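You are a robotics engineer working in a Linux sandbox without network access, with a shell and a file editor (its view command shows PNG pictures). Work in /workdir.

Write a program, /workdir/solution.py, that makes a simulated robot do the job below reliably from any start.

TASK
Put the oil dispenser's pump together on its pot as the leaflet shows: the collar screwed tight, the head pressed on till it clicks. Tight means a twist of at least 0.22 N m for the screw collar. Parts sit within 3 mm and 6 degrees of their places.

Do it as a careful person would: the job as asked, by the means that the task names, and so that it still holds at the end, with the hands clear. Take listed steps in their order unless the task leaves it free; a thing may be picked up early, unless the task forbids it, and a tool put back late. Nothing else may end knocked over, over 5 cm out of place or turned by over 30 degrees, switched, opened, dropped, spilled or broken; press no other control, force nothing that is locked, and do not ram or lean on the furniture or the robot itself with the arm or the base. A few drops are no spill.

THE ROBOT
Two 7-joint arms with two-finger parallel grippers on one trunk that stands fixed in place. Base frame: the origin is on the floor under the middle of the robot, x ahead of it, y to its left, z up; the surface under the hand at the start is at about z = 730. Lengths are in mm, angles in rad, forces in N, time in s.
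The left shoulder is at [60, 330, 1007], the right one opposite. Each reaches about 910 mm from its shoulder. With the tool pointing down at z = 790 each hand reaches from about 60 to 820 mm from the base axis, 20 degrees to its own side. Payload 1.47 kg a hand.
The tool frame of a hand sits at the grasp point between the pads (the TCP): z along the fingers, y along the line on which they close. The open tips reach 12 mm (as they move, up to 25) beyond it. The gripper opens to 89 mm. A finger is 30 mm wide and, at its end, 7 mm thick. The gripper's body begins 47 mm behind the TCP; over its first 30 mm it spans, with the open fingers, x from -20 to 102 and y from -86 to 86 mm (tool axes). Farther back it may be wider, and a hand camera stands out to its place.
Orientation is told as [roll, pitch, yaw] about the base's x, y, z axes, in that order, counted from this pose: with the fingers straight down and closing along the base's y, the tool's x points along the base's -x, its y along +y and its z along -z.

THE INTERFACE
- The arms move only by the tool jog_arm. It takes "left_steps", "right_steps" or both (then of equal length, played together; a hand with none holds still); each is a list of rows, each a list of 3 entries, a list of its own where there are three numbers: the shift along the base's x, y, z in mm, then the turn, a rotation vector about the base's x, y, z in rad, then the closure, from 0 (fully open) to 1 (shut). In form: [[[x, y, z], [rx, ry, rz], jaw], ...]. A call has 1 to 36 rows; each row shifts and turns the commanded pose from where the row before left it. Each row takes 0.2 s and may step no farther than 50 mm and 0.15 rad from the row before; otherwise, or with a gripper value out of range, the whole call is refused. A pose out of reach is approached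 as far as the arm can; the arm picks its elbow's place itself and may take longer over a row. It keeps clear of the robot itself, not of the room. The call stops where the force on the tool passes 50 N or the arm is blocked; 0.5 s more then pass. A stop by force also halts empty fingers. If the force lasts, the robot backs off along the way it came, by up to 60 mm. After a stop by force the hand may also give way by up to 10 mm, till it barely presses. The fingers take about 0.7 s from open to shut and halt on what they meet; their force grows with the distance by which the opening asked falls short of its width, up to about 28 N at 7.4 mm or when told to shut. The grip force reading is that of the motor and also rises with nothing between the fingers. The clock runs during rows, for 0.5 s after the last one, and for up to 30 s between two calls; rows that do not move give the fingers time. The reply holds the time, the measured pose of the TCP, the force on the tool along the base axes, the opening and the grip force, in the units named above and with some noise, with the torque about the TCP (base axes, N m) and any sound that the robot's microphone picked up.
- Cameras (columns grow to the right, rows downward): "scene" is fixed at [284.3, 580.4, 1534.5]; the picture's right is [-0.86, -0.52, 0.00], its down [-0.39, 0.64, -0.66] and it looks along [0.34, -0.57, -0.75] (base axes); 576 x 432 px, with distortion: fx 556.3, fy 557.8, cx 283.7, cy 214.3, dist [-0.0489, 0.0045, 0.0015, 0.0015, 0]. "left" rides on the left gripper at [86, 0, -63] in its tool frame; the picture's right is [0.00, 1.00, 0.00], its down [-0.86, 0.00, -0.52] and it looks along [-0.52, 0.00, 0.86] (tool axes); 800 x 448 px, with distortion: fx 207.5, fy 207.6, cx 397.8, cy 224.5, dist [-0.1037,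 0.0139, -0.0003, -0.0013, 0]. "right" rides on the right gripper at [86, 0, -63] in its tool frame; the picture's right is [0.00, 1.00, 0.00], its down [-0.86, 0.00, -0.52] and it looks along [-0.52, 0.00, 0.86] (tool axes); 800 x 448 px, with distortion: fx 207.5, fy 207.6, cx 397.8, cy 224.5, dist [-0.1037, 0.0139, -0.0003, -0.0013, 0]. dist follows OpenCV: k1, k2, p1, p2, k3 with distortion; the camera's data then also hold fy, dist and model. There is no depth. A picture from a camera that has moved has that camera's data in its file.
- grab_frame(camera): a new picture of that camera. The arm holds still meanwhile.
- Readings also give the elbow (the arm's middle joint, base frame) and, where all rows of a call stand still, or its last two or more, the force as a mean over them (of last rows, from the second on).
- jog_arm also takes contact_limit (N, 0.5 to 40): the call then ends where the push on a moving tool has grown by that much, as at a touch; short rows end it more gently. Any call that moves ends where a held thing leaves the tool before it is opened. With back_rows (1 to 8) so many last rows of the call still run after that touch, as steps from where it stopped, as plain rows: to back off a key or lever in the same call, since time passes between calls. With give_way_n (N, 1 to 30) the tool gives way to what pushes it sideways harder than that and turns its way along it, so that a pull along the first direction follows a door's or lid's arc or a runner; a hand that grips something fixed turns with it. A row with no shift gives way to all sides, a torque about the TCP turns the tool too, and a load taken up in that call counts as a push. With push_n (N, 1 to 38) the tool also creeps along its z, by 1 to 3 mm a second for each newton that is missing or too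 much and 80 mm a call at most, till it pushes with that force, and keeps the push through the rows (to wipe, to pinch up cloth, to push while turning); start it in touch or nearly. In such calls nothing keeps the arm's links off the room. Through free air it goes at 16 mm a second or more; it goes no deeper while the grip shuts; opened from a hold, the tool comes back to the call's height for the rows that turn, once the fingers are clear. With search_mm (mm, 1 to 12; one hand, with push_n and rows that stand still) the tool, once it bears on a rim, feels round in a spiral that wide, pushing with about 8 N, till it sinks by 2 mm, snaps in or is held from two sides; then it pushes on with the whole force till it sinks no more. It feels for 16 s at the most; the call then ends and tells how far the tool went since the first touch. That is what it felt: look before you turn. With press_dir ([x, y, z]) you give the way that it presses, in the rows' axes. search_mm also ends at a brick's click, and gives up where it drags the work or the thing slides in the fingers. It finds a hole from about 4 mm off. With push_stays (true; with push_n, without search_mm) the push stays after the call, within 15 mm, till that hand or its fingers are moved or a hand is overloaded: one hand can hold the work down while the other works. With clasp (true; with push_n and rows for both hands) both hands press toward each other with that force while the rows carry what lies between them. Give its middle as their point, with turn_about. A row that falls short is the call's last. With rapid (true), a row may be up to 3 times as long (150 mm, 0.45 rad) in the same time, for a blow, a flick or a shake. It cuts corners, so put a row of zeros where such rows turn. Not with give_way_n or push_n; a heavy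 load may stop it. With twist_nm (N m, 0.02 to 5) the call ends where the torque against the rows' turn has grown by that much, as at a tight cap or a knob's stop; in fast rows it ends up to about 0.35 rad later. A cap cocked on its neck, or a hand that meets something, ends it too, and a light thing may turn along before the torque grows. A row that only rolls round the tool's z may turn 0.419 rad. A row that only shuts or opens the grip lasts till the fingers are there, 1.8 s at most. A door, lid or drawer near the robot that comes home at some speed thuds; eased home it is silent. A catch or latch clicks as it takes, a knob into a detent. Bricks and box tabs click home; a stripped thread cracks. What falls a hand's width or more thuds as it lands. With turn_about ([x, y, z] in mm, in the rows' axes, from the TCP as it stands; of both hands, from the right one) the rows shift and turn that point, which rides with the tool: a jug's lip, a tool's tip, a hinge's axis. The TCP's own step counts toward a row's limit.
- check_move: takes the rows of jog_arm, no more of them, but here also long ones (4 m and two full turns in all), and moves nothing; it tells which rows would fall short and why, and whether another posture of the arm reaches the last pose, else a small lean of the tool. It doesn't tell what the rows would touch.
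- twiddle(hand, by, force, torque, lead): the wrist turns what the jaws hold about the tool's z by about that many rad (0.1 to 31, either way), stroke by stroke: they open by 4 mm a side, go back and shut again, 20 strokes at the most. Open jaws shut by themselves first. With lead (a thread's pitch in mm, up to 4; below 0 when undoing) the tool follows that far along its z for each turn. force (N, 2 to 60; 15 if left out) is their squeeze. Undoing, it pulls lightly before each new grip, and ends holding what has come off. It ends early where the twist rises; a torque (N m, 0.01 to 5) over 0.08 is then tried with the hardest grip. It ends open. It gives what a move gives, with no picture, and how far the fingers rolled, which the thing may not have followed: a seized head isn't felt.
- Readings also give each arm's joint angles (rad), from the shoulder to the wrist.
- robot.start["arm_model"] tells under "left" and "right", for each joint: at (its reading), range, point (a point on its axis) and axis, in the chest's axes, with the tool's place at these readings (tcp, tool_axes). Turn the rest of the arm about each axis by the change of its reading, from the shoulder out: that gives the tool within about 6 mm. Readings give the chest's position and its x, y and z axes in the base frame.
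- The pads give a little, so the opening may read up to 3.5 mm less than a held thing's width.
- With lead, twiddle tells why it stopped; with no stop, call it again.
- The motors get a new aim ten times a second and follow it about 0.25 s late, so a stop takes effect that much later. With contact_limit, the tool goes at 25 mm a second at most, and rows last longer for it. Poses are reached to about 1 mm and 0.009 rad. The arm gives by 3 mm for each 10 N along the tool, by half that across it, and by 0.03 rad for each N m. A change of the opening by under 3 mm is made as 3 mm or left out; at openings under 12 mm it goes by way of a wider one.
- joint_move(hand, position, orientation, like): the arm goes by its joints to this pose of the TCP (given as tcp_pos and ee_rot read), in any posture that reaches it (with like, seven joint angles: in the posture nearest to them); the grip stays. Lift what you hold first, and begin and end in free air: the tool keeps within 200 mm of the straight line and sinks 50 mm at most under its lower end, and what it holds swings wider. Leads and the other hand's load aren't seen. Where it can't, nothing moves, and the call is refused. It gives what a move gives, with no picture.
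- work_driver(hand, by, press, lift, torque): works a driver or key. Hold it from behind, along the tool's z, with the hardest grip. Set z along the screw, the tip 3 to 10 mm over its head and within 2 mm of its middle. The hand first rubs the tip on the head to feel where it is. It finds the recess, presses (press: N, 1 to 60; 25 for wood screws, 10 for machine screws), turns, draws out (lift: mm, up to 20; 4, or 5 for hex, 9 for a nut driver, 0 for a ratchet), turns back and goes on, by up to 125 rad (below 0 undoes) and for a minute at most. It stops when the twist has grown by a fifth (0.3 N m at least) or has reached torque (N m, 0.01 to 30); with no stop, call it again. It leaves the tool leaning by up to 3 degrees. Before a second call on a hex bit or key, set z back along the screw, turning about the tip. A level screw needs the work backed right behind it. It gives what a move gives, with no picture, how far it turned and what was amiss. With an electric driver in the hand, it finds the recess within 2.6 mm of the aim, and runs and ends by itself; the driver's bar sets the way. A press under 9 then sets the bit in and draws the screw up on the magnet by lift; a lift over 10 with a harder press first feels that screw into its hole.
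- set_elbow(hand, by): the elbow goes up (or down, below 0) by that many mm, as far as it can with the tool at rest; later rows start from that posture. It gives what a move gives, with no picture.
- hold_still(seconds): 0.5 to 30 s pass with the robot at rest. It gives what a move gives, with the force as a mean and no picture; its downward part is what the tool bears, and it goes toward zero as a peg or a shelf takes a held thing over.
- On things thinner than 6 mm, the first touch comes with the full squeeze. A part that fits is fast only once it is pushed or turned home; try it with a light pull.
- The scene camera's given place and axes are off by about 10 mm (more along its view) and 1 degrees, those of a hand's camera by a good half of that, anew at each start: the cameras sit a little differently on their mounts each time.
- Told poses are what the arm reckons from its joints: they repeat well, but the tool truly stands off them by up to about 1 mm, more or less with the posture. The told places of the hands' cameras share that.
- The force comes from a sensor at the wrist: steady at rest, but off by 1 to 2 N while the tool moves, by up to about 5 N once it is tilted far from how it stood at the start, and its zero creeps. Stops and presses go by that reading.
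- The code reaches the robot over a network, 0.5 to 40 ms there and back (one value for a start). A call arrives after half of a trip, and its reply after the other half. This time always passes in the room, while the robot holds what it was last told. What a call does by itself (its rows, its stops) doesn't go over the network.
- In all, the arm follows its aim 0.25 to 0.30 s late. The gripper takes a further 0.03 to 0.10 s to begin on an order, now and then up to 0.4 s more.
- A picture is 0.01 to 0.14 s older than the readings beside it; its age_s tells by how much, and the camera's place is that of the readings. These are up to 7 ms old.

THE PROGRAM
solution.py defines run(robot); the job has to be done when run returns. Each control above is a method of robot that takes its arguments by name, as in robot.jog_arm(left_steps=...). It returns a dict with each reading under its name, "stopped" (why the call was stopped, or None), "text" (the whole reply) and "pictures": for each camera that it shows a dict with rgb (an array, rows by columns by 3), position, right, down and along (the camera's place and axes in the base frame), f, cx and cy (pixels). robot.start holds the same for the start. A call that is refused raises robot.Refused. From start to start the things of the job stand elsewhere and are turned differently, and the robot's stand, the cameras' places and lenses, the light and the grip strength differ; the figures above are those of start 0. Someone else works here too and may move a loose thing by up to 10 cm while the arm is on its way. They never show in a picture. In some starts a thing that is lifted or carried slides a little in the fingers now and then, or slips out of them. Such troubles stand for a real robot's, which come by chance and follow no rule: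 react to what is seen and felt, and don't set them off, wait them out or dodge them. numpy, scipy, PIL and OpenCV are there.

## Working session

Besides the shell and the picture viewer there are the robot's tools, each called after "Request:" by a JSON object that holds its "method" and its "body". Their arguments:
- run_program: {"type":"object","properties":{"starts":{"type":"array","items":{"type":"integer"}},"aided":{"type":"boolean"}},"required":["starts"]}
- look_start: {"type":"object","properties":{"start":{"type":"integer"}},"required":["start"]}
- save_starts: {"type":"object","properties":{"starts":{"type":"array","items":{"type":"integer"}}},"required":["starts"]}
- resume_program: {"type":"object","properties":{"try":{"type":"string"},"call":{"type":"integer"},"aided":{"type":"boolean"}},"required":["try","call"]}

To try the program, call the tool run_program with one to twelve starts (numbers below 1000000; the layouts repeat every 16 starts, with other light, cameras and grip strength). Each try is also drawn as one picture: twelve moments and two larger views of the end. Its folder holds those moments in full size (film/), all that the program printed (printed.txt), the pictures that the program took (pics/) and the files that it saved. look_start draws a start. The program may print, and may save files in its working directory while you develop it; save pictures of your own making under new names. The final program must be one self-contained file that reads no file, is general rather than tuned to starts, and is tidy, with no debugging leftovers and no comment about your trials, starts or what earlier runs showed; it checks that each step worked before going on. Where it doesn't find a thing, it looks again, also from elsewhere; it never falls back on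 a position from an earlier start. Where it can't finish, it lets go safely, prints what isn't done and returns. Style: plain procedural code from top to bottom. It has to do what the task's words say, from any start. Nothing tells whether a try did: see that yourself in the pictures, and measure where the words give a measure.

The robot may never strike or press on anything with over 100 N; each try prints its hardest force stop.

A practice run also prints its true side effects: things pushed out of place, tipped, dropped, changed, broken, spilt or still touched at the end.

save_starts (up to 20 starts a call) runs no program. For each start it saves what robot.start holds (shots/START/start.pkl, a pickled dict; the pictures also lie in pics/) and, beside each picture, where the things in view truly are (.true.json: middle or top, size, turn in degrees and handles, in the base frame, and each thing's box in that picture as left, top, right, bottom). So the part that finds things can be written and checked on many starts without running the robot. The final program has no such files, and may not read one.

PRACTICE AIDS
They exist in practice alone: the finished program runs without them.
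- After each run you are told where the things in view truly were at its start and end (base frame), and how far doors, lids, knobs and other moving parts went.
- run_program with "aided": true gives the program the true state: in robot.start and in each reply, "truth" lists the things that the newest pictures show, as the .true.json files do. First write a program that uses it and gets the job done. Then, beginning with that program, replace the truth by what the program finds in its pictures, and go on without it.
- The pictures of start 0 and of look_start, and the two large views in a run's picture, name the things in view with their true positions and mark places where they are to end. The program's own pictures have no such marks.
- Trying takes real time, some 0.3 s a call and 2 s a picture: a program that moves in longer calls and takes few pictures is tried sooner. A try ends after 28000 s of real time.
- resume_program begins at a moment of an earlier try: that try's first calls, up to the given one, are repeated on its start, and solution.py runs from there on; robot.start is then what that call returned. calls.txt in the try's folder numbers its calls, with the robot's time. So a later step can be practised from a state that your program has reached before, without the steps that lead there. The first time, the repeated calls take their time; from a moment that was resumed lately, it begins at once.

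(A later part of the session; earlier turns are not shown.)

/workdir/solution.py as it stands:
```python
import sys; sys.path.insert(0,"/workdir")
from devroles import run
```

```bash
cd /workdir && cat main.py
```

```text
from shapes import *

# ---------------------------------------------------------------- looking

ORDER = ("seal", "barrel", "ball", "spring", "plunger", "collar", "head")
WIDTH = {"seal": 41.4, "barrel": 24.4, "ball": 14, "spring": 18, "plunger": 12, "collar": 52, "head": 30}
GRIP = {"seal": 6.5, "barrel": 101, "ball": 1.5, "spring": 39, "plunger": 52, "collar": 8, "head": 5}
MOUTH = {"seal": 108, "barrel": 112, "ball": 128, "spring": 128, "plunger": 128, "collar": 171, "head": 171}
SEAT = {"seal": 100, "barrel": 17, "plunger": 96, "collar": 96, "head": 160}
TOP = {"seal": 120, "barrel": 128, "ball": 128, "spring": 128, "plunger": 171, "collar": 171, "head": 195}
STAND = {"plunger": 6.0}
PITCH = 3.0
CRUISE = 960.0
SURVEY = ((400, 300), (530, 300), (660, 300), (660, 100), (530, 100), (400, 100))
ROUND_POT = ((0.4, 960, -70, 60), (0.4, 900, -30, -50), (1.7, 900, -30, 0), (1.7, 980, -70, 40),
             (3.1, 980, -70, -50), (3.1, 900, -30, 0), (4.6, 900, -30, 0), (4.6, 980, -70, -40))


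def snap(hand):
    picture = STATE["robot"].grab_frame(camera=hand)["pictures"][hand]
    return develop(register(picture, hand, reading(hand, "tcp_pos"), reading(hand, "opening")), held_bodies())


def held_bodies():
    if STATE["held"] is None:
        return []
    name = STATE["loose"][0]
    ring = (RADIUS[name] + 3) * unit(np.linspace(0, 2 * np.pi, 16))
    ends = np.vstack([ring + height * UP for height in (-3, HEIGHT[name] + 3)])
    return [STATE["held"] + ends @ tool_axes(0, STATE["slant"])]


def at_height(point, height):
    return np.array([point[0], point[1], height], float)


def hand_for(point):
    return "left" if point[1] > 0 else "right"


def travel(hand, point, yaw, lean=0.0, height=CRUISE):
    """Go up to a clear height, across, and straight to point."""
    start, yaw0, lean0 = tool_pose(hand)
    legs = [(at_height(start, height), yaw0, lean0)] * int(start[2] < height - 3)
    legs += [(at_height(point, height), yaw, lean)] * int(point[2] < height - 3) + [(point, yaw, lean)]
    for leg in legs:
        if not move(hand, *leg) and STATE["reply"]["stopped"]:
            raise RuntimeError("the %s arm was stopped (%s)" % (hand, STATE["reply"]["stopped"]))


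def park(hand):
    point = np.array([330.0, 380.0 * SIDE[hand], 1050.0])
    if np.linalg.norm(reading(hand, "tcp_pos") - point) > 20:
        travel(hand, point, twisted(hand, point, LEAST_TWIST))


def use(hand):
    park("left" if hand == "right" else "right")
    STATE["hand"] = hand


def survey(hand):
    use(hand)
    pictures = []
    for x, y in SURVEY:
        point = np.array([x, SIDE[hand] * y, 945.0])
        travel(hand, point, twisted(hand, point, max(0.25, -SIDE[hand] * bearing(hand, point))), height=945)
        if STATE["closure"][hand] > 0:
            set_jaws(hand, FULL_OPEN)
        pictures.append(snap(hand))
    return pictures


def standing(name, pictures):
    """The two best matches on the table for an upright part, with their scores."""
    spots = table_grid(6 if name == "pot" else 3).reshape(-1, 3) + (TABLE + STAND.get(name, 0)) * UP
    if name != "pot":
        spots = spots[apart(spots, STATE["places"]["pot"]) > RADIUS["pot"]]
    found = candidates(name, pictures, spots, 2)
    note("find", name, found)
    return found


def find(name, pictures):
    return next((spot for spot, score in standing(name, pictures) if score > 0.5), None)


def best_near(name, pictures, foot, reach):
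    """The best match for an upright part within reach of foot, and its score."""
    spots = foot + table_grid(1, (-reach, -reach), (reach + 1, reach + 1)).reshape(-1, 3)
    return (candidates(name, pictures, spots, 1) + [(foot, 0.0)])[0]


def support_in(shape, picture, foot):
    return fit_outline(shape, [picture], foot, freedom=np.zeros(5), reaches=(2,))[2]


def calibrate(hand, pot):
    """Learn how this hand's camera sits, and the table's level, from views all round the pot; None if it fails."""
    use(hand)
    pictures, toward = [], bearing(hand, pot)
    for twist, height, outward, aside in ROUND_POT:
        point = at_height(pot + outward * unit(toward) + aside * unit(toward + np.pi / 2), height)
        travel(hand, point, twisted(hand, point, twist), height=900)
        pictures.append(snap(hand))
    pot, _, support = fit_outline(SHAPES["pot"], pictures, pot, freedom=(20, 20, 5, 0.005, 0.005),
                                  reaches=(30, 24, 16, 12, 8, 5, 3, 2, 2), hand=hand)
    each = [support_in(SHAPES["pot"], picture, pot) for picture in pictures]
    note("calibrated", hand, pot, support, each, STATE["mount"][hand], true="pot")
    if support > 0.7 and min(each) > 0.35:
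        STATE["places"]["pot"], STATE["level"][hand] = pot, pot[2]
        return pictures
    STATE["mount"][hand] = np.zeros(6)
    return None


def standing_pose(name, pictures, foot):
    near = sorted(pictures, key=lambda picture: np.linalg.norm(viewpoint(picture)[0] - foot))[:5]
    foot = fit_outline(SHAPES["lid" if name == "pot" else name], near, foot, reaches=(8, 5, 3, 2))[0]
    note("mapped", name, foot, true=name)
    return foot, Rotation.from_rotvec(UP * (spout_angle(pictures, foot) if name == "head" else 0)).as_matrix()


def map_parts(names, pictures):
    """Note where the pot and these parts stand; a part that isn't made out keeps the place it had."""
    for name in ["pot"] + names:
        foot = find(name, pictures)
        if foot is not None:
            STATE["places"][name], STATE["turns"][name] = standing_pose(name, pictures, foot)
        elif name == "pot":
            raise RuntimeError("the pot was not found")


def get_to_know_table():
    for _ in range(4):
        pictures = []
        for hand in SIDE:
            views = survey(hand)
            STATE["wood"][hand] = wood_colour(views)
            pictures += [develop(picture) for picture in views]
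        pot = find("pot", pictures)
        for hand in ("right", "left"):
            if pot is not None and hand not in STATE["level"]:
                pictures += calibrate(hand, pot) or []
                pot = STATE["places"]["pot"] if hand in STATE["level"] else None
        if pot is not None:
            map_parts(STATE["loose"], [develop(picture) for picture in pictures])
            STATE["heights"] = height_map(pictures)
            STATE["first"] = pictures[:2 * len(SURVEY)], STATE["heights"]
            return
    raise RuntimeError("the pot was not found")


def skyline(name, heights):
    """A height map with the pot and all parts but this one added."""
    for other in STATE["places"]:
        if other != name:
            heights = np.maximum(heights, (88 if other == "pot" else body(other)[:, 2].max() - TABLE) * footprint(other, 2))
    return np.where(apart(MAP, STATE["places"]["pot"]) < (21 if name == "seal" else 28), MOUTH[name], heights)


def obstacles(name, centre):
    """Points on the sides and tops of all that stands round a part."""
    heights, distance = skyline(name, STATE["heights"]), apart(MAP, centre)
    edge = (ndimage.minimum_filter(heights, 3) < heights) & (distance < 240)
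    points = [(MAP + (heights - drop)[..., None] * UP)[(edge | (distance < 60 - drop)) & (heights > drop)] for drop in (0, 30, 60, 90)]
    return np.vstack(points + [centre - 500 * UP])


def gripper_boxes(width):
    """The gripper as boxes that reach up without end: x from, x to, half width, lowest point (tool axes)."""
    half, tip = width / 2, tip_reach(width)
    return np.array([(-15, 15, half + 10, tip), (-17, 17, half + 28, tip - 30), (-17, 17, half + 42, tip - 45),
                     (-20, 45, 50, -47), (45, 104, 25, -45), (-45, 110, 90, -75)])


def clearance(points, tcp, axes, width):
    x, y, z = ((points - tcp) @ axes).T[..., None]
    low, high, half, tip = gripper_boxes(width).T
    gaps = np.stack([np.maximum(low - x, x - high), np.abs(y) - half, z - tip])
    return (np.linalg.norm(np.maximum(gaps, 0), axis=0) + np.minimum(gaps.max(0), 0)).min()


def look_from(hand, name, point, yaw, height):
    """A picture from over point, from this height over the table or as much higher as the hand needs."""
    point = np.array([min(point[0], 720), point[1], TABLE + height])
    yaw, points = nearest_yaw(hand, point, yaw), obstacles(name, point)
    while point[2] < CRUISE and clearance(points, point, tool_axes(yaw, 0), reading(hand, "opening")) < 20:
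        point[2] += 10
    travel(hand, point, yaw)
    return snap(hand)


def all_round(hand, spot, away):
    """Six places and yaws from which the camera faces spot, beginning near the wrist's present twist."""
    twists = np.linspace(0.6, 5.7, 6)[::1 if reading(hand, "joint angles")[6] < 0 else -1]
    return [(spot - away * unit(yaw), yaw) for yaw in twisted(hand, spot, twists)]


def orbit(name, spot):
    """Pictures of a spot from all round and from straight above."""
    hand = hand_for(spot)
    use(hand)
    set_jaws(hand, FULL_OPEN)
    views = all_round(hand, spot, 50)
    views.append((spot + CAMERA_PLACE[0] * unit(views[-1][1]), views[-1][1]))
    return [look_from(hand, name, *view, max(HEIGHT[name], 50) + 45) for view in views]


def map_closely(name, views):
    """Cut the height map round a part down to what close views leave of it."""
    close = np.minimum(STATE["heights"], ndimage.maximum_filter(height_map(views), 3))
    STATE["heights"] = np.where(apart(MAP, STATE["places"][name]) < 130, close, STATE["heights"])


def likely_spots(name, pictures):
    """Where a missing part may be, the likeliest spot first."""
    upright = [spot for spot, score in standing(name, pictures) if score > 0.35]
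    spots, kept = upright[:1] + blobs(name, pictures, STATE["first"][0]) + upright[1:], []
    if STATE["left at"] is not None:
        spots.append(at_height(STATE["left at"], TABLE + HEIGHT[name] / 2))
    for spot in spots:
        taken = under(ndimage.minimum_filter(STATE["first"][1], 5), spot[None])[0] > 30
        if spot[0] < 800 and not taken and all(apart(spot, other) > 25 + HEIGHT[name] / 3 for other in kept):
            kept.append(spot)
    return kept


def locate(name):
    """Look for a part that has been moved, set down or dropped, however it lies; false if it is nowhere."""
    STATE["places"].pop(name, None)
    pictures = survey("left") + survey("right")
    map_parts(STATE["loose"][1:], pictures)
    STATE["heights"], sure, poses = height_map(pictures), {"ball": 0.42, "spring": 0.38}.get(name, 0.56), []
    ground = 27 * (STATE["heights"] == 27) + 88 * footprint("pot", 0)
    for spot in likely_spots(name, pictures):
        views = orbit(name, spot)
        foot, score = best_near(name, views, at_height(spot, TABLE + STAND.get(name, 0)), 20)
        note("standing?", name, foot, score, true=name)
        if name in ("barrel", "ball", "spring", "plunger") and score > 0.6:
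            poses.append((1.0, *standing_pose(name, views, foot), views))
        else:
            poses.append((*find_pose(name, views, spot, skyline(name, STATE["first"][1]), ground), views))
        note("pose", name, poses[-1][0], poses[-1][1], poses[-1][2][:, 2], poses[-1][2][:, 0], true=name)
        if poses[-1][0] > sure:
            break
    score, foot, turn, views = max(poses, key=lambda pose: pose[0], default=(0, None, None, None))
    if score < 0.7 * sure:
        return False
    if name == "ball":
        foot, turn = foot + 8 * (turn[:, 2] - UP), np.eye(3)
    if name == "spring" and turn[2, 2] < 0:
        foot, turn = foot + HEIGHT[name] * turn[:, 2], turn * (1, -1, -1)
    STATE["places"][name], STATE["turns"][name] = foot, turn
    STATE["heights"] = height_map(pictures)
    map_closely(name, views)
    if name == "plunger" and STATE["heights"][footprint(name, 0)].max() < 20 and is_upright(name):
        STATE["places"][name][2] = TABLE
    return True


def is_upright(name):
    return STATE["turns"][name][2, 2] > 0.975 and STATE["places"][name][2] < TABLE + STAND.get(name, 0) + 8


def measure(name, pictures, foot):
    """The place of an upright part that is expected near foot; the newest picture has to show it there."""
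    fits = [fit_outline(SHAPES[name], pictures, start, freedom=(5, 5, 0.3, 0, 0), reaches=(4, 2.5, 2))
            for start in (foot, best_near(name, pictures, foot, 7)[0])]
    foot = max(fits, key=lambda fit: fit[2])[0]
    note("measure", name, foot, "support %.2f" % max(fit[2] for fit in fits), best_near(name, pictures[-1:], foot, 2)[1], true=name)
    if best_near(name, pictures[-1:], foot, 2)[1] < 0.25:
        raise RuntimeError("the %s is not where it was" % name)
    return foot


# ---------------------------------------------------------------- picking up and setting down

def grip_point(name, foot, axes):
    """Where the TCP holds an upright part: the fingers' lowest corners stay over the table and the barrel's flange."""
    slant = abs(axes[2, 0])
    rise = max(GRIP[name], (GRIP[name] if name in ("barrel", "ball") else 2) + 15 * slant)
    point = foot + rise * UP - tip_reach(WIDTH[name]) * axes[:, 2]
    return point + (7 * np.sign(axes[2, 0]) * axes[:, 0] if name == "ball" and slant > 0.05 else 0)


def head_turn():
    """How far the head has to be turned from where it stands for its spout to be over the label."""
    spout = STATE["turns"]["head"][:, 0]
    return None if STATE["label"] is None else STATE["label"] - np.arctan2(spout[1], spout[0])


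def yaw_at_pot(hand, name, picked_yaw):
    pot = STATE["places"]["pot"]
    if name == "head" and head_turn() is not None:
        return nearest_yaw(hand, pot, picked_yaw + head_turn())
    return twisted(hand, pot, LEAST_TWIST + 0.1)


def hands_at(point):
    return [hand for hand in SIDE if SIDE[hand] * point[1] > -170]


def plan_grip(name):
    """The roomiest grip from which the hand reaches both an upright part and the pot: room, hand, yaw and lean."""
    foot, pot, plans = STATE["places"][name], STATE["places"]["pot"], []
    points = obstacles(name, foot)
    for hand, lean, twist in product(hands_at(foot), (0.0, 0.09, 0.17, 0.26), np.linspace(LEAST_TWIST, 2 * np.pi - LEAST_TWIST, 40)):
        yaw = twisted(hand, foot, twist)
        axes, pot_yaw = tool_axes(yaw, lean), yaw_at_pot(hand, name, yaw)
        tcp = grip_point(name, foot, axes)
        over = grip_point(name, pot + (MOUTH[name] + 10) * UP, tool_axes(pot_yaw, lean))
        span = max(stretch(hand, tcp + 60 * UP, yaw, lean), stretch(hand, over, pot_yaw, lean))
        if span > LONGEST_STRETCH or name == "head" and abs(axes[:, 1] @ STATE["turns"][name][:, 0]) > 0.5:
            continue
        room = clearance(points, tcp, axes, WIDTH[name] + 14)
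        worth = min(room, 10) + 0.2 * min(room, 25) - 25 * lean - 0.2 * twist - 0.06 * max(span - 590, 0)
        if name == "head" and head_turn() is not None:
            worth -= 4 * (abs(wrap(pot_yaw - yaw - head_turn())) > 0.01)
        plans.append((worth, room, hand, yaw, lean))
    note("plan", name, max(plans, default=None))
    return max(plans, default=(0, -np.inf))[1:]
< truncated lines 323-550 >
...d)
        note("set down", reading(hand, "tcp_pos") - point, tool_pose(hand)[2], lean, hand=hand, look=True, held=name)
        shift(hand, 0.7 * UP)
        for width in (STATE["width"] + 6, STATE["width"] + 30):
            set_jaws(hand, width)
        STATE["held"] = None
        shift(hand, -70 * tool_axes(yaw, lean)[:, 2], step=10)
        note("stood", hand=hand, look=True, true=name)
    finally:
        if not holds(hand):
            STATE["held"] = None


# ---------------------------------------------------------------- putting in

PECKS = sorted(product(0.9 * np.arange(-3, 4), 0.8 * np.arange(-2, 3), [0]), key=lambda at: np.hypot(at[0], 1.4 * at[1]))[:17]


def held_foot(hand):
    tcp, axes = tool_frame(hand)
    return tcp + axes @ STATE["held"]


def depth(hand):
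    """The height of the held part's foot over the table."""
    return held_foot(hand)[2] - STATE["level"][hand]


def lower(hand, height, step=1.0, limit=3.5):
    """Lower the held part's foot to this height over the table; false if it meets something on the way."""
    free = shift(hand, (height - depth(hand)) * UP, step=step, contact_limit=limit)
    note("lower", height, "depth %.1f" % depth(hand), held_foot(hand) - STATE["places"]["pot"], hand=hand)
    if not holds(hand):
        raise RuntimeError("the %s slipped out" % STATE["loose"][0])
    return free


def peck(hand, aim, offset, start, end):
    settle(hand, STATE["held"], at_height(aim + tool_frame(hand)[1] @ offset, STATE["level"][hand] + start))
    lower(hand, end)
    note("peck", "depth %.1f" % depth(hand), offset, hand=hand)
    return depth(hand)


def feel_in(hand, aim, start, inside, end):
    """Try round aim, from the height start down, till the foot is past the height inside; it stops at end."""
    for offset in PECKS:
        reached = peck(hand, aim, offset, start, end)
        if reached < inside:
            return
        start = min(start, reached + 2)
        shift(hand, (start - reached) * UP)
    raise RuntimeError("the %s does not go in" % STATE["loose"][0])


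def feel_seat(hand, aim, mouth):
    """For a part that sinks in only a little: try round aim for the spot where it goes deeper than on the rim."""
    depths = []
    for offset in PECKS:
        depths.append(peck(hand, aim, offset, mouth + 3, mouth - 9))
        if depths[-1] < max(max(depths) - 1.1, mouth - 1.0) or len(depths) == 7 and max(depths) < mouth:
            return
        shift(hand, 2.5 * UP)
    raise RuntimeError("the %s does not go on" % STATE["loose"][0])


def find_pot(hand, pictures):
    """Measure the pot; false if it is no longer near where it was, and then its new place is looked for."""
    pot = at_height(STATE["places"]["pot"], STATE["level"][hand])
    pot = fit_outline(SHAPES["lid"], pictures, pot, freedom=(20, 20, 0.3, 0, 0), reaches=(12, 8, 5, 3, 2))[0]
    each = [support_in(SHAPES["lid"], picture, pot) for picture in pictures]
    note("pot", pot, each, true="pot")
    if min(each) < 0.35:
        pot = find("pot", pictures[-1:])
    if pot is not None:
        STATE["places"]["pot"] = pot
    return min(each) >= 0.35


def find_mouth(hand, name, yaw, lean):
    """Carry the part over the pot, see how it sits in the hand and measure the axis that it has to go down."""
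    axes = tool_axes(yaw, lean)
    for wide in (45, 45, 90, 45):
        pot = at_height(STATE["places"]["pot"], STATE["level"][hand])
        over = pot + (MOUTH[name] + 22) * UP - axes @ STATE["held"]
        pictures = []
        for aside in (-wide, wide, 0):
            if not holds(hand):
                raise RuntimeError("the %s slipped out" % name)
            point = over + aside * axes[:, 1] - abs(aside) / 3 * unit(bearing(hand, pot))
            travel(hand, point, nearest_yaw(hand, point, yaw), lean, over[2] if pictures else max(CRUISE, over[2]))
            pictures.append(snap(hand))
        if find_pot(hand, pictures):
            break
    else:
        raise RuntimeError("the pot was not found")
    slid, turn = follow_slide(name, pictures[-1])
    if abs(turn) > 0.06 or abs(slid[0]) > 2.5 or name in ("seal", "head") and slid.any():
        raise RuntimeError("the %s has slid in the fingers" % name)
    pot = STATE["places"]["pot"]
    if name in ("ball", "spring", "plunger"):
        return fit_outline(SHAPES["barrel"], pictures[:2], pot + SEAT["barrel"] * UP, freedom=(0.5, 0.5, 0.5, 0, 0))[0]
    if name in ("collar", "head"):
        return fit_outline(SHAPES["nib"], pictures[:2], pot + SEAT["plunger"] * UP, freedom=(1.5, 1.5, 0.5, 0, 0))[0]
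    return pot


def let_go(hand, name):
    set_jaws(hand, WIDTH[name] + 10)
    jog(hand, [STILL] * 2)
    STATE["held"] = None
    shift(hand, max(TABLE + TOP[name] + 45 - reading(hand, "tcp_pos")[2], 25) * UP, step=10)


def press_head(hand):
    rest = reading(hand, "contact_force")[2]
    while not STATE["snapped"] and depth(hand) > SEAT["head"] - 8:
        push = reading(hand, "contact_force")[2] - rest
        if push > 38 or not jog(hand, [(-(3 if push < 25 else 1.5) * UP, np.zeros(3)), STILL, STILL]):
            break
        note("press head", "depth %.1f" % depth(hand), hand=hand)


def put_in(hand, name):
    _, yaw, lean = tool_pose(hand)
    aim, mouth = find_mouth(hand, name, yaw_at_pot(hand, name, yaw), lean), MOUTH[name]
    STATE["snapped"] = False
    if name in ("seal", "head"):
        feel_seat(hand, aim, mouth)
    if name == "barrel":
        feel_in(hand, aim, mouth + 9, 88, 84)
        for limit in (6, 10, 14, 18):
            if depth(hand) > SEAT[name] + 12:
                lower(hand, SEAT[name] + 8, step=2.5, limit=limit)
    if name == "ball":
        feel_in(hand, aim, mouth + 5, mouth + 0.5, mouth - 1)
    if name in ("spring", "plunger"):
        feel_in(hand, aim, mouth + 9, mouth - 10, mouth - 13)
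        lower(hand, mouth + 3 - STATE["held"][2] + tip_reach(WIDTH[name]) if name == "spring" else SEAT[name] + 9, step=2, limit=6)
    if name in ("barrel", "plunger"):
        lower(hand, SEAT[name] - 9)
    if name == "collar":
        settle(hand, STATE["held"], at_height(aim, STATE["level"][hand] + mouth + 10))
        lower(hand, 146, step=3)
        feel_in(hand, aim, max(depth(hand) + 1, 143), 122, 118)
        feel_in(hand, STATE["places"]["pot"], 118, 109.5, 102)
        jog(hand, [STILL] * 6, push_n=6)
    if name == "head":
        press_head(hand)
    note("put", name, "depth %.1f" % depth(hand), hand=hand)
    if depth(hand) > {"barrel": 27, "spring": 110, "plunger": 106}.get(name, np.inf):
        raise RuntimeError("the %s jams" % name)
    STATE["left at"] = held_foot(hand)
    let_go(hand, name)


# ---------------------------------------------------------------- finishing and checking

SUPPORT = {"seal": 0.45, "barrel": 0.17, "plunger": 0.17, "collar": 0.4, "head": 0.25}


def inspect(hand, name, fully=False):
    """Measure the pot and the part that was last put on it; gives the part's foot and the views."""
    height = TABLE + TOP[name] + 45
    for _ in range(4):
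        pot, pictures = STATE["places"]["pot"], []
        yaw = twisted(hand, pot, LEAST_TWIST + 0.1)
        for point, yaw in all_round(hand, pot, 80) if fully else [(pot + aside * unit(yaw + np.pi / 2), yaw) for aside in (50, -50)]:
            travel(hand, at_height(point, height), nearest_yaw(hand, point, yaw), 0, height)
            pictures.append(snap(hand))
        if find_pot(hand, pictures):
            break
    pot = STATE["places"]["pot"]
    foot, _, support = fit_outline(SHAPES["nib" if name == "plunger" else name], pictures, pot + SEAT[name] * UP,
                                   freedom=(2, 2, 8, 0.03, 0.03), reaches=(14, 10, 6, 4, 2.5, 2))
    note("inspect", name, foot - pot, _[:, 2], "support %.2f" % support, true=name)
    if support < SUPPORT[name] or apart(foot, pot) > 3 or foot[2] < pot[2] + SEAT[name] - 6:
        raise RuntimeError("the %s is not in its place" % name)
    return foot, pictures


def is_home(name, foot):
    return foot[2] < STATE["places"]["pot"][2] + SEAT[name] + 2.5


def press_down(hand, name, foot):
    """Press on the top of a part with the tips of both fingers."""
    width = max(WIDTH[name] - 15.4, 0)
    set_jaws(hand, width)
    home = STATE["places"]["pot"] + (SEAT[name] + HEIGHT[name] + tip_reach(width)) * UP
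    over = home + (foot[2] - STATE["places"]["pot"][2] - SEAT[name] + 4) * UP
    travel(hand, over, tool_pose(hand)[1], height=over[2] + 15)
    settle(hand, np.zeros(3), over)
    for force in (20, 38):
        shift(hand, -24 * UP, step=1, contact_limit=force)
        note("pressed", name, reading(hand, "tcp_pos") - home, hand=hand)
        if reading(hand, "tcp_pos")[2] < home[2] + 0.8:
            break
    shift(hand, 25 * UP, step=10)


def take_on_pot(hand, name, foot, yaw):
    """Close an upright hand round a part that sits on the pot; gives the twist that the wrist read before."""
    set_jaws(hand, WIDTH[name] + 14)
    point = grip_point(name, foot, tool_axes(yaw, 0))
    travel(hand, at_height(point, TABLE + TOP[name] + 45), yaw, height=900)
    if not move(hand, point + 30 * UP, yaw, step=20, contact_limit=8) or not shift(hand, -30 * UP, step=3, contact_limit=5):
        raise RuntimeError("something is in the way to the %s" % name)
    settle(hand, np.zeros(3), point)
    rest = reading(hand, "ft_torque")[2]
    set_jaws(hand, 0)
    STATE["width"] = WIDTH[name]
    if not holds(hand):
        let_go(hand, name)
        raise RuntimeError("the fingers missed the %s" % name)
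    return rest


def run_down_collar(hand, angle, back_first):
    if back_first:
        STATE["reply"] = STATE["robot"].twiddle(hand=hand, by=-3.0, force=20, lead=-PITCH)
        set_jaws(hand, 0)
    jog(hand, [STILL] * 6, push_n=6)
    for _ in range(3):
        STATE["reply"] = STATE["robot"].twiddle(hand=hand, by=angle / 3, force=20, lead=PITCH, torque=0.15)
        if "twist at the wrist rose" in STATE["reply"]["text"]:
            break


def tighten_collar(hand, rest):
    """Turn in ever smaller steps, pressing down so that the pot doesn't turn along; gives the twist reached."""
    jog(hand, [STILL] * 5, push_n=24)
    twists, angle = [0.0], 0.0
    while max(twists) < 0.36 and angle < 3.6 and np.sum(np.array(twists) > 0.2) < 16:
        step = 0.07 if max(twists) < 0.14 else 0.02
        if not jog(hand, [(np.zeros(3), -step * UP)] + [STILL] * 3, push_n=24):
            break
        twists.append(reading(hand, "ft_torque")[2] - rest)
        angle += step
        note("tighten %.2f" % twists[-1], angle, hand=hand)
    return max(twists)


def screw_collar(hand):
    """Run the collar down to shortly before its stop, then tighten it."""
    before = np.inf
    for _ in range(6):
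        foot, pot = inspect(hand, "collar")[0], STATE["places"]["pot"]
        to_go = 2 * np.pi / PITCH * (foot[2] - pot[2] - SEAT["collar"])
        rest = take_on_pot(hand, "collar", at_height(pot, foot[2]), twisted(hand, pot, np.pi + 1.5 * SIDE[hand]))
        tight = to_go < 4.5 and tighten_collar(hand, rest) > 0.29
        if to_go >= 4.5:
            run_down_collar(hand, float(min(to_go - 1.5, 17.2)), to_go > before - 1.5)
        let_go(hand, "collar")
        if tight:
            return
        before = to_go
    raise RuntimeError("the collar does not get tight")


def turn_head(hand, foot, spout, turn):
    """Turn the head on the plunger, from the one of two grips along its spout that leaves the wrist more play."""
    yaw = min([nearest_yaw(hand, foot, spout + half) for half in (0, np.pi)],
              key=lambda yaw: abs(yaw + turn / 2 - twisted(hand, foot, np.pi)))
    take_on_pot(hand, "head", at_height(STATE["places"]["pot"], foot[2]), yaw)
    count = int(abs(turn) / 0.08) + 1
    jog(hand, [(np.zeros(3), turn / count * UP)] * count + [STILL] * 2, twist_nm=0.3)
    let_go(hand, "head")


def finish(name):
    """Bring a part that has been put in home and check that it is; the plunger's height tells of ball and spring."""
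    if name in ("ball", "spring"):
        if STATE["left at"] is None or apart(STATE["left at"], STATE["places"]["pot"]) > 7:
            raise RuntimeError("the %s was not found" % name)
        return
    hand = hand_for(STATE["places"]["pot"]) if name in ("seal", "collar", "head") else STATE["hand"]
    use(hand)
    if name == "collar":
        screw_collar(hand)
    for _ in range(5):
        foot, pictures = inspect(hand, name, name in ("collar", "head"))
        if name in ("collar", "head"):
            STATE["label"] = label_angle(pictures)
            note("label", np.degrees(wrap((STATE["label"] or 0) + np.pi / 2)), true="pot")
        if name == "collar" and not is_home(name, foot):
            break
        if not is_home(name, foot) or name == "head" and not STATE["snapped"]:
            press_down(hand, name, foot)
            STATE["snapped"] = True
            continue
        if name != "head":
            return
        if STATE["label"] is not None:
            spout = spout_angle(pictures, foot)
            note("spout", np.degrees(wrap(spout + np.pi / 2)), true="head")
            if abs(wrap(STATE["label"] - spout)) < 0.05:
                return
            turn_head(hand, foot, spout, wrap(STATE["label"] - spout))
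    raise RuntimeError("the %s does not get home" % name)


def fit_part(name):
    STATE["left at"], STATE["tried"] = None, []
    for attempt in range(16):
        try:
            put_aside(name)
            if attempt == 0 and name in STATE["places"] or locate(name):
                grip = direct_grip(name)
                if grip is None:
                    rescue(name)
                    continue
                pick_up(name, *grip)
                put_in(grip[0], name)
                del STATE["places"][name]
            return finish(name)
        except (RuntimeError, STATE["robot"].Refused) as trouble:
            print("Looking again: %s." % trouble)
            note("SETBACK", trouble, hand=STATE["hand"], look=True, true=name)
    raise RuntimeError("the %s could not be put in" % name)


def run(robot):
    STATE.update(robot=robot, reply=robot.start, closure={hand: 0.0 for hand in SIDE}, held=None, places={}, turns={},
                 level={}, gaps={hand: [] for hand in SIDE}, mount={hand: np.zeros(6) for hand in SIDE},
                 wood={hand: np.full(3, 100.0) for hand in SIDE}, loose=list(ORDER), label=None, snapped=False, hand="right")
    try:
        get_to_know_table()
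        while STATE["loose"]:
            fit_part(STATE["loose"][0])
            del STATE["loose"][0]
        print("The pump is together.")
    except (RuntimeError, robot.Refused) as trouble:
        print("Not done: %s. Still to be put in: %s." % (trouble, ", ".join(STATE["loose"])))
    try:
        if STATE["loose"]:
            put_aside(STATE["loose"][0])
        for hand in SIDE:
            park(hand)
    except (RuntimeError, robot.Refused) as trouble:
        print("The hands are not clear: %s." % trouble)
```

```bash
cd /workdir && sed -n 320,555p main.py
```

```text
        plans.append((worth, room, hand, yaw, lean))
    note("plan", name, max(plans, default=None))
    return max(plans, default=(0, -np.inf))[1:]


def direct_grip(name):
    """Hand, yaw and lean for taking a part straight to the pot; None if it has to be set down elsewhere first."""
    if not is_upright(name):
        return None
    room, *grip = plan_grip(name)
    if grip and room < 5:
        map_closely(name, orbit(name, STATE["places"][name]))
        room, *grip = plan_grip(name)
    return grip if room > 0 else None


def settle(hand, offset, target):
    """Bring the point at this offset in the tool's axes to target, going by the measured pose."""
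    for _ in range(3):
        tcp, axes = tool_frame(hand)
        gap = target - tcp - axes @ offset
        if np.linalg.norm(gap * (1, 1, 0.5)) < 0.4:
            break
        shift(hand, gap)


def holds(hand):
    return -4.5 < reading(hand, "opening") - STATE["width"] < 3.5


def grasp(hand, name, point, way_in, width):
    """Go the last way to point, close on the part there and learn how it looks in the hand."""
    settle(hand, np.zeros(3), point - way_in)
    if not shift(hand, way_in, step=3, contact_limit=4) and reading(hand, "tcp_pos")[2] > point[2] + 2:
        shift(hand, -way_in / 2)
        raise RuntimeError("something is in the way to the %s" % name)
    settle(hand, np.zeros(3), point)
    set_jaws(hand, 0)
    STATE["width"] = width
    if not holds(hand):
        set_jaws(hand, width + 14)
        raise RuntimeError("the fingers missed the %s" % name)
    tcp, axes = tool_frame(hand)
    along = STATE["turns"][name][:, 2] @ axes
    STATE["held"], STATE["slant"] = (STATE["places"][name] - tcp) @ axes * (1, 0, 1), np.arctan2(-along[0], -along[2])
    STATE["skin"] = (body(name) - STATE["places"][name]) @ axes @ tool_axes(0, STATE["slant"]).T
    STATE["marks"] = learn_marks(name, snap(hand))
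    note("gripped", name, STATE["held"], STATE["slant"], hand=hand, held=name)
    shift(hand, 50 * UP, step=10)


def pick_up(name, hand, yaw, lean):
    """Measure an upright part from both sides and from ever nearer, and take it."""
    axes, foot = tool_axes(yaw, lean), STATE["places"][name]
    foot = at_height(foot, STATE["level"][hand] + STAND.get(name, 0) * (foot[2] > TABLE + 3))
    use(hand)
    pictures = [look_from(hand, name, foot + aside * axes[:, 1], yaw, 160) for aside in (-70, 70)]
    set_jaws(hand, WIDTH[name] + 14)
    travel(hand, at_height(grip_point(name, foot, axes), CRUISE), yaw, lean)
    clear = HEIGHT[name] - GRIP[name] + 14
    for rise in (clear + 45, clear, None):
        pictures.append(snap(hand))
        foot = STATE["places"][name] = measure(name, pictures, foot)
        point = grip_point(name, foot, axes)
        if rise and not move(hand, point + rise * UP, yaw, lean, step=20, contact_limit=8):
            raise RuntimeError("something is in the way to the %s" % name)
    STATE["turns"][name] = Rotation.from_rotvec(UP * (spout_angle(pictures, foot) if name == "head" else 0)).as_matrix()
    grasp(hand, name, point, -clear * UP, WIDTH[name])


def resting_lean(name, slant):
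    """The lean that sets a held part down upright or, failing that, on its side; and what that leaves to do."""
    leans = np.linspace(-1.25, 0.45, 171)
    tilt = np.abs(wrap(slant - leans))
    tilt = np.minimum(tilt, np.pi - tilt) if name == "spring" else tilt
    cost = tilt + (name != "seal") * 3 * np.abs(np.sin(2 * tilt))
    return leans[np.argmin(cost)], cost.min()


def lowest(points, lean):
    """How far under the TCP the lowest of these points in the tool's axes lies."""
    return -(points @ tool_axes(0, lean)[2]).min()


def gripper_corners(width):
    boxes = gripper_boxes(width)
    return np.array([(x, 0, box[3]) for box in boxes for x in box[:2]])


def open_space(name):
    """For each cell of the map, the distance to the nearest thing but this part or to the map's border."""
    return 4 * ndimage.distance_transform_edt(np.pad(skyline(name, STATE["heights"])[1:-1, 1:-1] == 0, 1))


def promise(hand, tcp, yaw, lean, room):
    """What a pose of the hand is worth for its room, its reach and for not having been tried."""
    span = stretch(hand, tcp + 60 * UP, yaw, lean)
    if span > LONGEST_STRETCH or abs(wrap(nearest_yaw(hand, tcp, yaw) - yaw)) > 0.01:
        return -np.inf
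    tried = sum(np.linalg.norm(tcp - point) < 8 for point in STATE["tried"])
    return 3 * min(room, 2) + 0.4 * min(room, 8) - 40 * (room < 0) - 15 * tried - 2 * abs(lean) - 0.03 * max(span - 560, 0)


def plan_rescue(name):
    """Grips across a part in any pose, worth more where it can then be set down upright or nearer to that."""
    foot, along, own, plans = STATE["places"][name], STATE["turns"][name][:, 2], body(name), []
    points, trunk = obstacles(name, own.mean(0)), apart(skin(name)[0], UP) < RADIUS[name]
    yaws = np.arctan2(along[1], along[0]) + np.linspace(0, 2 * np.pi, 24, endpoint=False)
    for hand, yaw, lean in product(hands_at(foot), yaws, (-0.3, 0.0, 0.2, 0.35, 0.45, 0.55)):
        axes = tool_axes(yaw, lean)
        if abs(axes[:, 1] @ along) > 0.12:
            continue
        rest, undone = resting_lean(name, np.arctan2(-along @ axes[:, 0], -along @ axes[:, 2]))
        for radius, low, high in [solid for solid in SOLIDS[name] if solid[2] - solid[1] > 3]:
            tip, corners, line = tip_reach(2 * radius), gripper_corners(2 * radius), np.arange(low, high + 0.1)
            for station, across, deep in product(line[::max(2, len(line) // 10)], (-10, 0, 10), (2, 5, 9)):
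                tcp = foot + station * along - axes @ (across, 0, tip - deep)
                if tcp[2] - lowest(corners, lean) < STATE["level"][hand] + 1.5:
                    continue
                x, _, z = ((foot + line[:, None] * along - tcp) @ axes).T
                local = (own - tcp) @ axes
                outside = own[(np.abs(local[:, 1] - (foot - tcp) @ axes[:, 1]) > radius + 0.5) | (local[:, 2] < -25)]
                room = clearance(np.vstack([points, outside]), tcp, axes, 2 * radius + 14) - 0.7 * (len(outside) > 0)
                contact = np.sum((np.abs(x) < 14.5) & (z < tip - 1) & (z > tip - 25))
                fall = max(lowest(corners, rest) + 3, lowest(local, rest)) - lowest(local[trunk], rest)
                lever = np.linalg.norm(own.mean(0) - foot - station * along)
                worth = 3 * min(contact, 6) + 0.4 * min(contact, 20) - 20 * undone - 0.3 * fall - 0.05 * lever
                plans.append((worth + promise(hand, tcp, yaw, lean, room), room, hand, tcp, yaw, lean, 2 * radius))
                note("+", contact, fall, undone, station, keep=plans)
    return max(plans, key=lambda plan: plan[0], default=(-np.inf, -np.inf))


def plan_push(name):
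    """Strokes of the shut fingers, worth more where they push a part straight out into the open."""
    own, space, plans = body(name), open_space(name), []
    middle, points = own.mean(0), obstacles(name, own.mean(0))
    for heading, aside, quarter in product(np.linspace(0, 2 * np.pi, 24, endpoint=False), range(-48, 49, 8), range(4)):
        way, across, (wide, thick) = unit(heading), unit(heading + np.pi / 2), (15, 7) if quarter % 2 else (7, 15)
        lane = own[np.abs((own - middle) @ across - aside) < wide - 2] - middle
        if len(lane) < 15:
            continue
        start, yaw = middle + aside * across + ((lane @ way).min() - thick - 7) * way, heading + quarter * np.pi / 2
        gain = np.mean([min(under(space, own + far * way).min(), 50) for far in (12, 25, 55)]) - 0.1 * abs(aside)
        for hand, lean in product(hands_at(middle), (-0.3, 0.0, 0.35)):
            axes = tool_axes(yaw, lean)
            tcp = at_height(start - tip_reach(0) * axes[:, 2], STATE["level"][hand] + 3 + lowest(gripper_corners(0), lean))
            room = min([clearance(own, tcp, axes, 0)] + [clearance(points, tcp + far * way, axes, 0) for far in (0, 30, 60)])
            plans.append((gain + promise(hand, tcp, yaw, lean, room), room, hand, tcp, yaw, lean, 65 * way))
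    return max(plans, key=lambda plan: plan[0])


def approach(hand, name, point, yaw, lean, width):
    """Bring the hand over a part, its fingers pointing at point; gives the way that is left."""
    yaw = nearest_yaw(hand, point, yaw)
    way_in = (body(name)[:, 2].max() + 45 - point[2]) * tool_axes(yaw, lean)[:, 2] / np.cos(lean)
    STATE["tried"].append(point)
    use(hand)
    travel(hand, at_height(point - way_in, CRUISE), yaw, lean)
    set_jaws(hand, width)
    if not move(hand, point - way_in, yaw, lean, step=20, contact_limit=8):
        raise RuntimeError("something is in the way to the %s" % name)
    settle(hand, np.zeros(3), point - way_in)
    return way_in


def rescue(name):
    """Take hold of a part however it lies or, where the fingers have no room for that, push it into the open."""
    grip = plan_rescue(name)
    push = plan_push(name) if grip[1] < 0 else (-np.inf, -np.inf)
    note("rescue", name, grip, "PUSH", push, kept=grip)
    if max(grip[0], push[0]) == -np.inf:
        raise RuntimeError("the %s is out of reach" % name)
    if push[0] > grip[0]:
        hand, point, yaw, lean, stroke = push[2:]
        way_in = approach(hand, name, point, yaw, lean, 0)
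        shift(hand, way_in, step=3, contact_limit=4)
        shift(hand, stroke, step=3, contact_limit=5)
        shift(hand, -way_in - stroke / 10, step=10)
        note("pushed", hand=hand, look=True, true=name)
    else:
        hand, point, yaw, lean, width = grip[2:]
        grasp(hand, name, point, approach(hand, name, point, yaw, lean, width + 14), width)


def follow_slide(name, picture):
    """See whether the part has slid in the fingers and take note of it; gives the shift and the turn."""
    held, slant = STATE["held"], STATE["slant"]
    arm = max((tip_reach(STATE["width"]) * UP - held) @ tool_axes(0, slant)[2] + 6, 10)
    STATE["held"], STATE["slant"] = (name != "ball" and track_marks(picture, arm)) or (held, slant)
    note("slide", STATE["held"] - held, STATE["slant"] - slant, hand=STATE["hand"], held=name)
    return STATE["held"] - held, STATE["slant"] - slant


def free_spot(hand, name, lean, below):
    """Where and at what yaw the hand has the most room to set the part down."""
    room = open_space(name)
    spots = (np.abs(MAP[..., 0] - 520) < 120) & (np.abs(SIDE[hand] * MAP[..., 1] - 160) < 170) & (room > min(room.max(), 40))
    plans = []
    for spot, space in list(zip(MAP[spots], room[spots]))[::37]:
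        points = obstacles(name, spot)
        for twist in (1.3, 1.8, 4.5, 5.0):
            yaw = twisted(hand, spot, twist)
            axes = tool_axes(yaw, lean)
            tcp = at_height(spot - axes @ STATE["held"], STATE["level"][hand] + below)
            if stretch(hand, at_height(tcp, CRUISE), yaw, lean) < LONGEST_STRETCH - 20:
                worth = min(space, 95) + 2 * min(clearance(points, tcp, axes, FULL_OPEN), 25) - 0.02 * abs(spot[0] - 520)
                plans.append((worth, nearest_yaw(hand, tcp, yaw), *tcp))
    note("spot", max(plans), len(plans))
    return max(plans)[1], np.array(max(plans)[2:])


def put_aside(name):
    """Set down what is still held, on a free part of the table and as upright as the wrist allows."""
    hand = STATE["hand"]
    if STATE["held"] is None:
        return
    STATE["left at"] = held_foot(hand)
    try:
        point, yaw, lean = tool_pose(hand)
        if holds(hand):
            travel(hand, at_height(point, 1000), yaw, lean)
        if not holds(hand):
            return
        follow_slide(name, snap(hand))
        lean = resting_lean(name, STATE["slant"])[0]
        local = STATE["held"] + STATE["skin"] @ tool_axes(0, STATE["slant"])
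        yaw, point = free_spot(hand, name, lean, max(lowest(local, lean) + 1, lowest(gripper_corners(STATE["width"]), lean)))
        travel(hand, at_height(point, 1000), yaw, 0.0)
        travel(hand, point + 22 * UP, yaw, lean, 1000)
        shift(hand, -36 * UP, step=1.5, contact_limit=4)
        STATE["left at"] = held_foot(hand)
        note("set down", reading(hand, "tcp_pos") - point, tool_pose(hand)[2], lean, hand=hand, look=True, held=name)
        shift(hand, 0.7 * UP)
        for width in (STATE["width"] + 6, STATE["width"] + 30):
            set_jaws(hand, width)
        STATE["held"] = None
```

```bash
cd /workdir && cat motion.py; cat build.py; cat harness.py
```

```text
"""Put the oil dispenser's pump together on its pot.

Both hand cameras survey the table and are calibrated on the pot and on their own fingers. Then seal, barrel,
ball, spring, plunger, collar and head are each measured, picked up, lowered into place by touch and checked.
Lengths are in mm, angles in rad; a part's foot is the middle of its lower end.
"""
from itertools import product

import cv2
import numpy as np
from scipy import ndimage
from scipy.spatial import cKDTree
from scipy.spatial.transform import Rotation

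SIDE = {"left": 1, "right": -1}
FULL_OPEN = 88.8
LONGEST_STRETCH = 626.0
LEAST_TWIST = 0.42
TOOL_DOWN = np.diag([-1.0, 1.0, -1.0])
UP = np.array([0.0, 0.0, 1.0])
STILL = (np.zeros(3), np.zeros(3))
STATE = {}


# ---------------------------------------------------------------- arms

def unit(angle):
    return np.stack([np.cos(angle), np.sin(angle), np.zeros_like(angle)], -1)


def wrap(angle):
    return (angle + np.pi) % (2 * np.pi) - np.pi


def apart(first, second):
    return np.linalg.norm((first - second)[..., :2], axis=-1)


def shoulder(hand):
    return np.array([60.0, 330.0 * SIDE[hand], 1007.0])


def bearing(hand, point):
    away = np.asarray(point) - shoulder(hand)
    return np.arctan2(away[1], away[0])


def twisted(hand, point, twist):
    """The yaw of a hand at point whose wrist is wound this far from its stop."""
    return bearing(hand, point) + SIDE[hand] * twist


def nearest_yaw(hand, point, yaw):
    twist = SIDE[hand] * (yaw - bearing(hand, point)) % (2 * np.pi)
    return twisted(hand, point, np.clip(twist, LEAST_TWIST, 2 * np.pi - LEAST_TWIST))


def tool_axes(yaw, lean):
    return Rotation.from_euler("yz", [-lean, yaw]).as_matrix() @ TOOL_DOWN


def tip_reach(width):
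    """How far the fingertips stand out beyond the TCP at this opening."""
    return np.sqrt(55.0 ** 2 - ((width - 17.0) / 2) ** 2) - 29.6


def stretch(hand, point, yaw, lean):
    """The span that upper arm and forearm have to bridge for this pose."""
    along = tool_axes(yaw, lean)[:, 2]
    span = np.asarray(point) - 247.0 * along - shoulder(hand)
    rise = span @ along
    return np.hypot(rise, np.sqrt(span @ span - rise ** 2) - 76.0)


def within_reach(hand, point, yaw, lean):
    point = np.array(point, float)
    while stretch(hand, point, yaw, lean) > LONGEST_STRETCH and apart(point, shoulder(hand)) > 300:
        point -= unit(bearing(hand, point))
    return point


def reading(hand, name):
    return np.array(STATE["reply"][hand + "_" + name])


def tool_frame(hand):
    turn = Rotation.from_euler("xyz", reading(hand, "ee_rot")).as_matrix()
    return reading(hand, "tcp_pos"), turn @ TOOL_DOWN


def tool_pose(hand):
    point, axes = tool_frame(hand)
    yaw = np.arctan2(-axes[0, 1], axes[1, 1])
    wound = twisted(hand, point, reading(hand, "joint angles")[6] + np.pi)
    return point, wound + wrap(yaw - wound), np.arctan2(axes[:, 2] @ unit(yaw), -axes[2, 2])


def jog(hand, rows, **options):
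    """Play rows of (shift, turn); true if they ran to their end."""
    closure = STATE["closure"][hand]
    steps = [[[float(v) for v in shift], [float(v) for v in turn], closure] for shift, turn in rows]
    for first in range(0, len(steps), 36):
        STATE["reply"] = STATE["robot"].jog_arm(**{hand + "_steps": steps[first:first + 36]}, **options)
        STATE["snapped"] |= "snap" in STATE["reply"]["text"]
        if STATE["reply"]["stopped"] or "out of reach" in STATE["reply"]["text"]:
            return False
    return True


def set_jaws(hand, width):
    STATE["closure"][hand] = float(np.clip(1 - width / FULL_OPEN, 0, 1))
    jog(hand, [STILL, STILL])


def shift(hand, offset, step=20.0, **options):
    count = int(np.ceil(np.linalg.norm(offset) / step + 1e-6))
    return jog(hand, [(offset / count, np.zeros(3))] * count + [STILL], **options)


def move(hand, point, yaw, lean=0.0, step=30.0, **options):
    """Go straight toward a pose, drawing in where it is out of reach. Turning the wrist makes the elbow sink."""
    start, yaw0, lean0 = tool_pose(hand)
    twist0, twist1 = yaw0 - bearing(hand, start), yaw - bearing(hand, point)
    turn = abs(twist1 - twist0) + abs(yaw - yaw0 - twist1 + twist0) + abs(lean - lean0)
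    count = int(max(1, np.ceil(np.linalg.norm(point - start) / step), np.ceil(turn / 0.135)))
    rows, last, last_axes = [], start, tool_frame(hand)[1]
    for share in np.arange(1, count + 1) / count:
        here = start + share * (point - start)
        angles = bearing(hand, here) + twist0 + share * (twist1 - twist0), lean0 + share * (lean - lean0)
        here, axes = within_reach(hand, here, *angles), tool_axes(*angles)
        rows.append((here - last, Rotation.from_matrix(axes @ last_axes.T).as_rotvec()))
        last, last_axes = here, axes
    pieces = np.array_split(np.arange(count), max(1, int(np.ceil(abs(twist1 - twist0) / 2))))
    for piece in pieces:
        if not jog(hand, [rows[number] for number in piece] + [STILL], **options):
            return False
        if count > 5 and abs(reading(hand, "joint angles")[2]) > 0.35:
            STATE["reply"] = STATE["robot"].set_elbow(hand=hand, by=150)
    return True
import re,sys,ast
parts=[]
for f in ('motion','vision','shapes','main'):
    s=open(f'/workdir/{f}.py').read()
    s=re.sub(r'^from (motion|vision|shapes) import \*\n+','',s,flags=re.M)
    s=re.sub(r'^ *note\(.*\n','',s,flags=re.M)
    parts.append(s.rstrip('\n')+'\n')
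out='\n\n'.join(parts)
tree=ast.parse(out)
assert 'note(' not in out
names=[n.id for n in ast.walk(tree) if isinstance(n,ast.Name) and isinstance(n.ctx,ast.Load)]
for n in tree.body:
    for name in [n.name] if isinstance(n,ast.FunctionDef) else [t.id for t in ast.walk(n) if isinstance(t,ast.Name) and isinstance(t.ctx,ast.Store)]:
        if name not in names and name!='run': print('unused',name)
    if isinstance(n,ast.FunctionDef):
        st={t.id for t in ast.walk(n) if isinstance(t,ast.Name) and isinstance(t.ctx,ast.Store)}|{a.arg for a in n.args.args}
        ld={t.id for t in ast.walk(n) if isinstance(t,ast.Name) and isinstance(t.ctx,ast.Load)}
        if st-ld-{'_'}: print('unused in',n.name,st-ld-{'_'})
print(len(out.split('\n')),'lines; longest',max(map(len,out.split('\n'))), sum(len(l)>130 for l in out.split('\n')),'over 130')
open(sys.argv[1] if len(sys.argv)>1 else '/workdir/solution.py','w').write(out)
import builtins, pickle, time, os, numpy as np
np.set_printoptions(precision=2, suppress=True, linewidth=250, legacy='1.25')
NAMES={'seal':'neck seal','barrel':'pump barrel','ball':'valve ball','spring':'pump spring','plunger':'pump plunger','collar':'screw collar','head':'pump head','pot':'dispenser pot'}
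H={'T':{},'n':0,'pics':[],'seen':set(),'time':{}}
def log(*a):
    with open('log.txt','a') as f: print(*a,file=f)
def fmt(v):
    if isinstance(v,(float,np.floating)): return '%.2f'%v
    if isinstance(v,(tuple,list)): return '('+' '.join(fmt(x) for x in v)+')'
    return str(v)
def true_foot(n):
    t=H['T'].get(NAMES[n])
    if t is None: return None
    c=np.array(t['centre'],float);c[2]=t['foot_top_z'][0]
    if n=='head': a=np.radians(t['yaw']);c=c+27*np.array([-np.sin(a),np.cos(a),0])
    return c
def extra(r):
    return [l[:230] for l in r['text'].split('\n') if l and not l.startswith(('left_','right_','chest','t:','left joints','right joints','taken','truth'))]
def note(*a,true=None,hand=None,held=None,look=False,keep=None,kept=None):
    if keep is not None: H.setdefault('kept',{})[keep[-1][0]]=a[1:]; return
    if kept is not None: a=a+('contact,fall,undone,station',H.pop('kept',{}).get(kept[0]))
    import motion; S=motion.STATE
    s='#%d '%H['n']+' '.join(fmt(x) for x in a)
    if look and hand:
        import main; main.snap(hand)
    if hand:
        r=S['reply']; s+=' | %s F%s T%s op%.1f'%(hand[0],np.array(r[hand+'_contact_force']),np.array(r[hand+'_ft_torque']),r[hand+'_opening'])
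    n=true or held
    if n and true_foot(n) is not None:
        t=H['T'][NAMES[n]]; s+=' | TRUE%s %s yaw %d tilt %d'%('' if NAMES[n] in H['seen'] else '(old)',true_foot(n),t['yaw'],t['tilt'])
        if held and S.get('held') is not None:
            tcp,ax=motion.tool_frame(hand); s+=' inhand err %s'%((true_foot(n)-tcp)@ax-S['held'])
    log(s)
builtins.note=note
class Wrap:
    def __init__(s,robot): s.r=robot; s.start=robot.start; s.Refused=robot.Refused; s.upd(robot.start)
    def upd(s,r):
        if r.get('pictures') and 'truth' in r:
            H['seen']={t['name'] for t in r['truth']}
            for t in r['truth']:
                o=H['T'].get(t['name'])
                if o and 'bottle' not in t['name'] and 'leaflet' not in t['name'] and np.linalg.norm(np.array(o['centre'])-t['centre'])>8 and t['foot_top_z'][0]<740: log('#%d   MOVED'%H['n'],t['name'],o['centre'],'->',t['centre'],'tilt',t['tilt'])
                H['T'][t['name']]=t
    def __getattr__(s,name):
        def call(**k):
            t0=time.time(); r=getattr(s.r,name)(**k); H['n']+=1; s.upd(r); H['time'][name]=H['time'].get(name,0)+time.time()-t0
            if 'left_tcp_pos' in r:
                h=k.get('hand') or ('left' if 'left_steps' in k else 'right')
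                with open('joints.txt','a') as f: print(H['n'],h[0],np.array(r[h+'_tcp_pos']).round(),np.array(r[h+'_ee_rot']),np.array(r[h+'_joint angles']),np.array(r[h+'_elbow']).round(),file=f)
            if name=='grab_frame':
                import motion; S=motion.STATE; h=k['camera']
                H['pics'].append(dict({a:b for a,b in r['pictures'][h].items() if a!='rgb'},call=H['n'],hand=h,tcp=S['reply'][h+'_tcp_pos'],opening=S['reply'][h+'_opening'],T=dict(H['T']),held=S.get('held'),slant=S.get('slant'),places=dict(S['places']),turns=dict(S['turns']),loose=list(S['loose'])))
            else:
                e=[x for x in extra(r) if 'changed by as much' not in x and not (name=='set_elbow' and 'out of reach' in x)]
                if e: log('#%d   %s t=%.0f'%(H['n'],name,r.get('t',0)),e)
            return r
        return call
def go(robot):
    import main, motion, traceback
    t=time.time()
    try: main.run(Wrap(robot))
    except Exception: log(traceback.format_exc()); raise
    finally:
        S=motion.STATE
        log('END calls',H['n'],'pics',len(H['pics']),'real %.0f'%(time.time()-t),'sim',S['reply'].get('t'),{k:int(v) for k,v in H['time'].items()},'cpu %.0f'%time.process_time())
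        pickle.dump({'pics':H['pics'],'state':{k:v for k,v in S.items() if k not in('robot','reply','first')}},open('meta.pkl','wb'))
```

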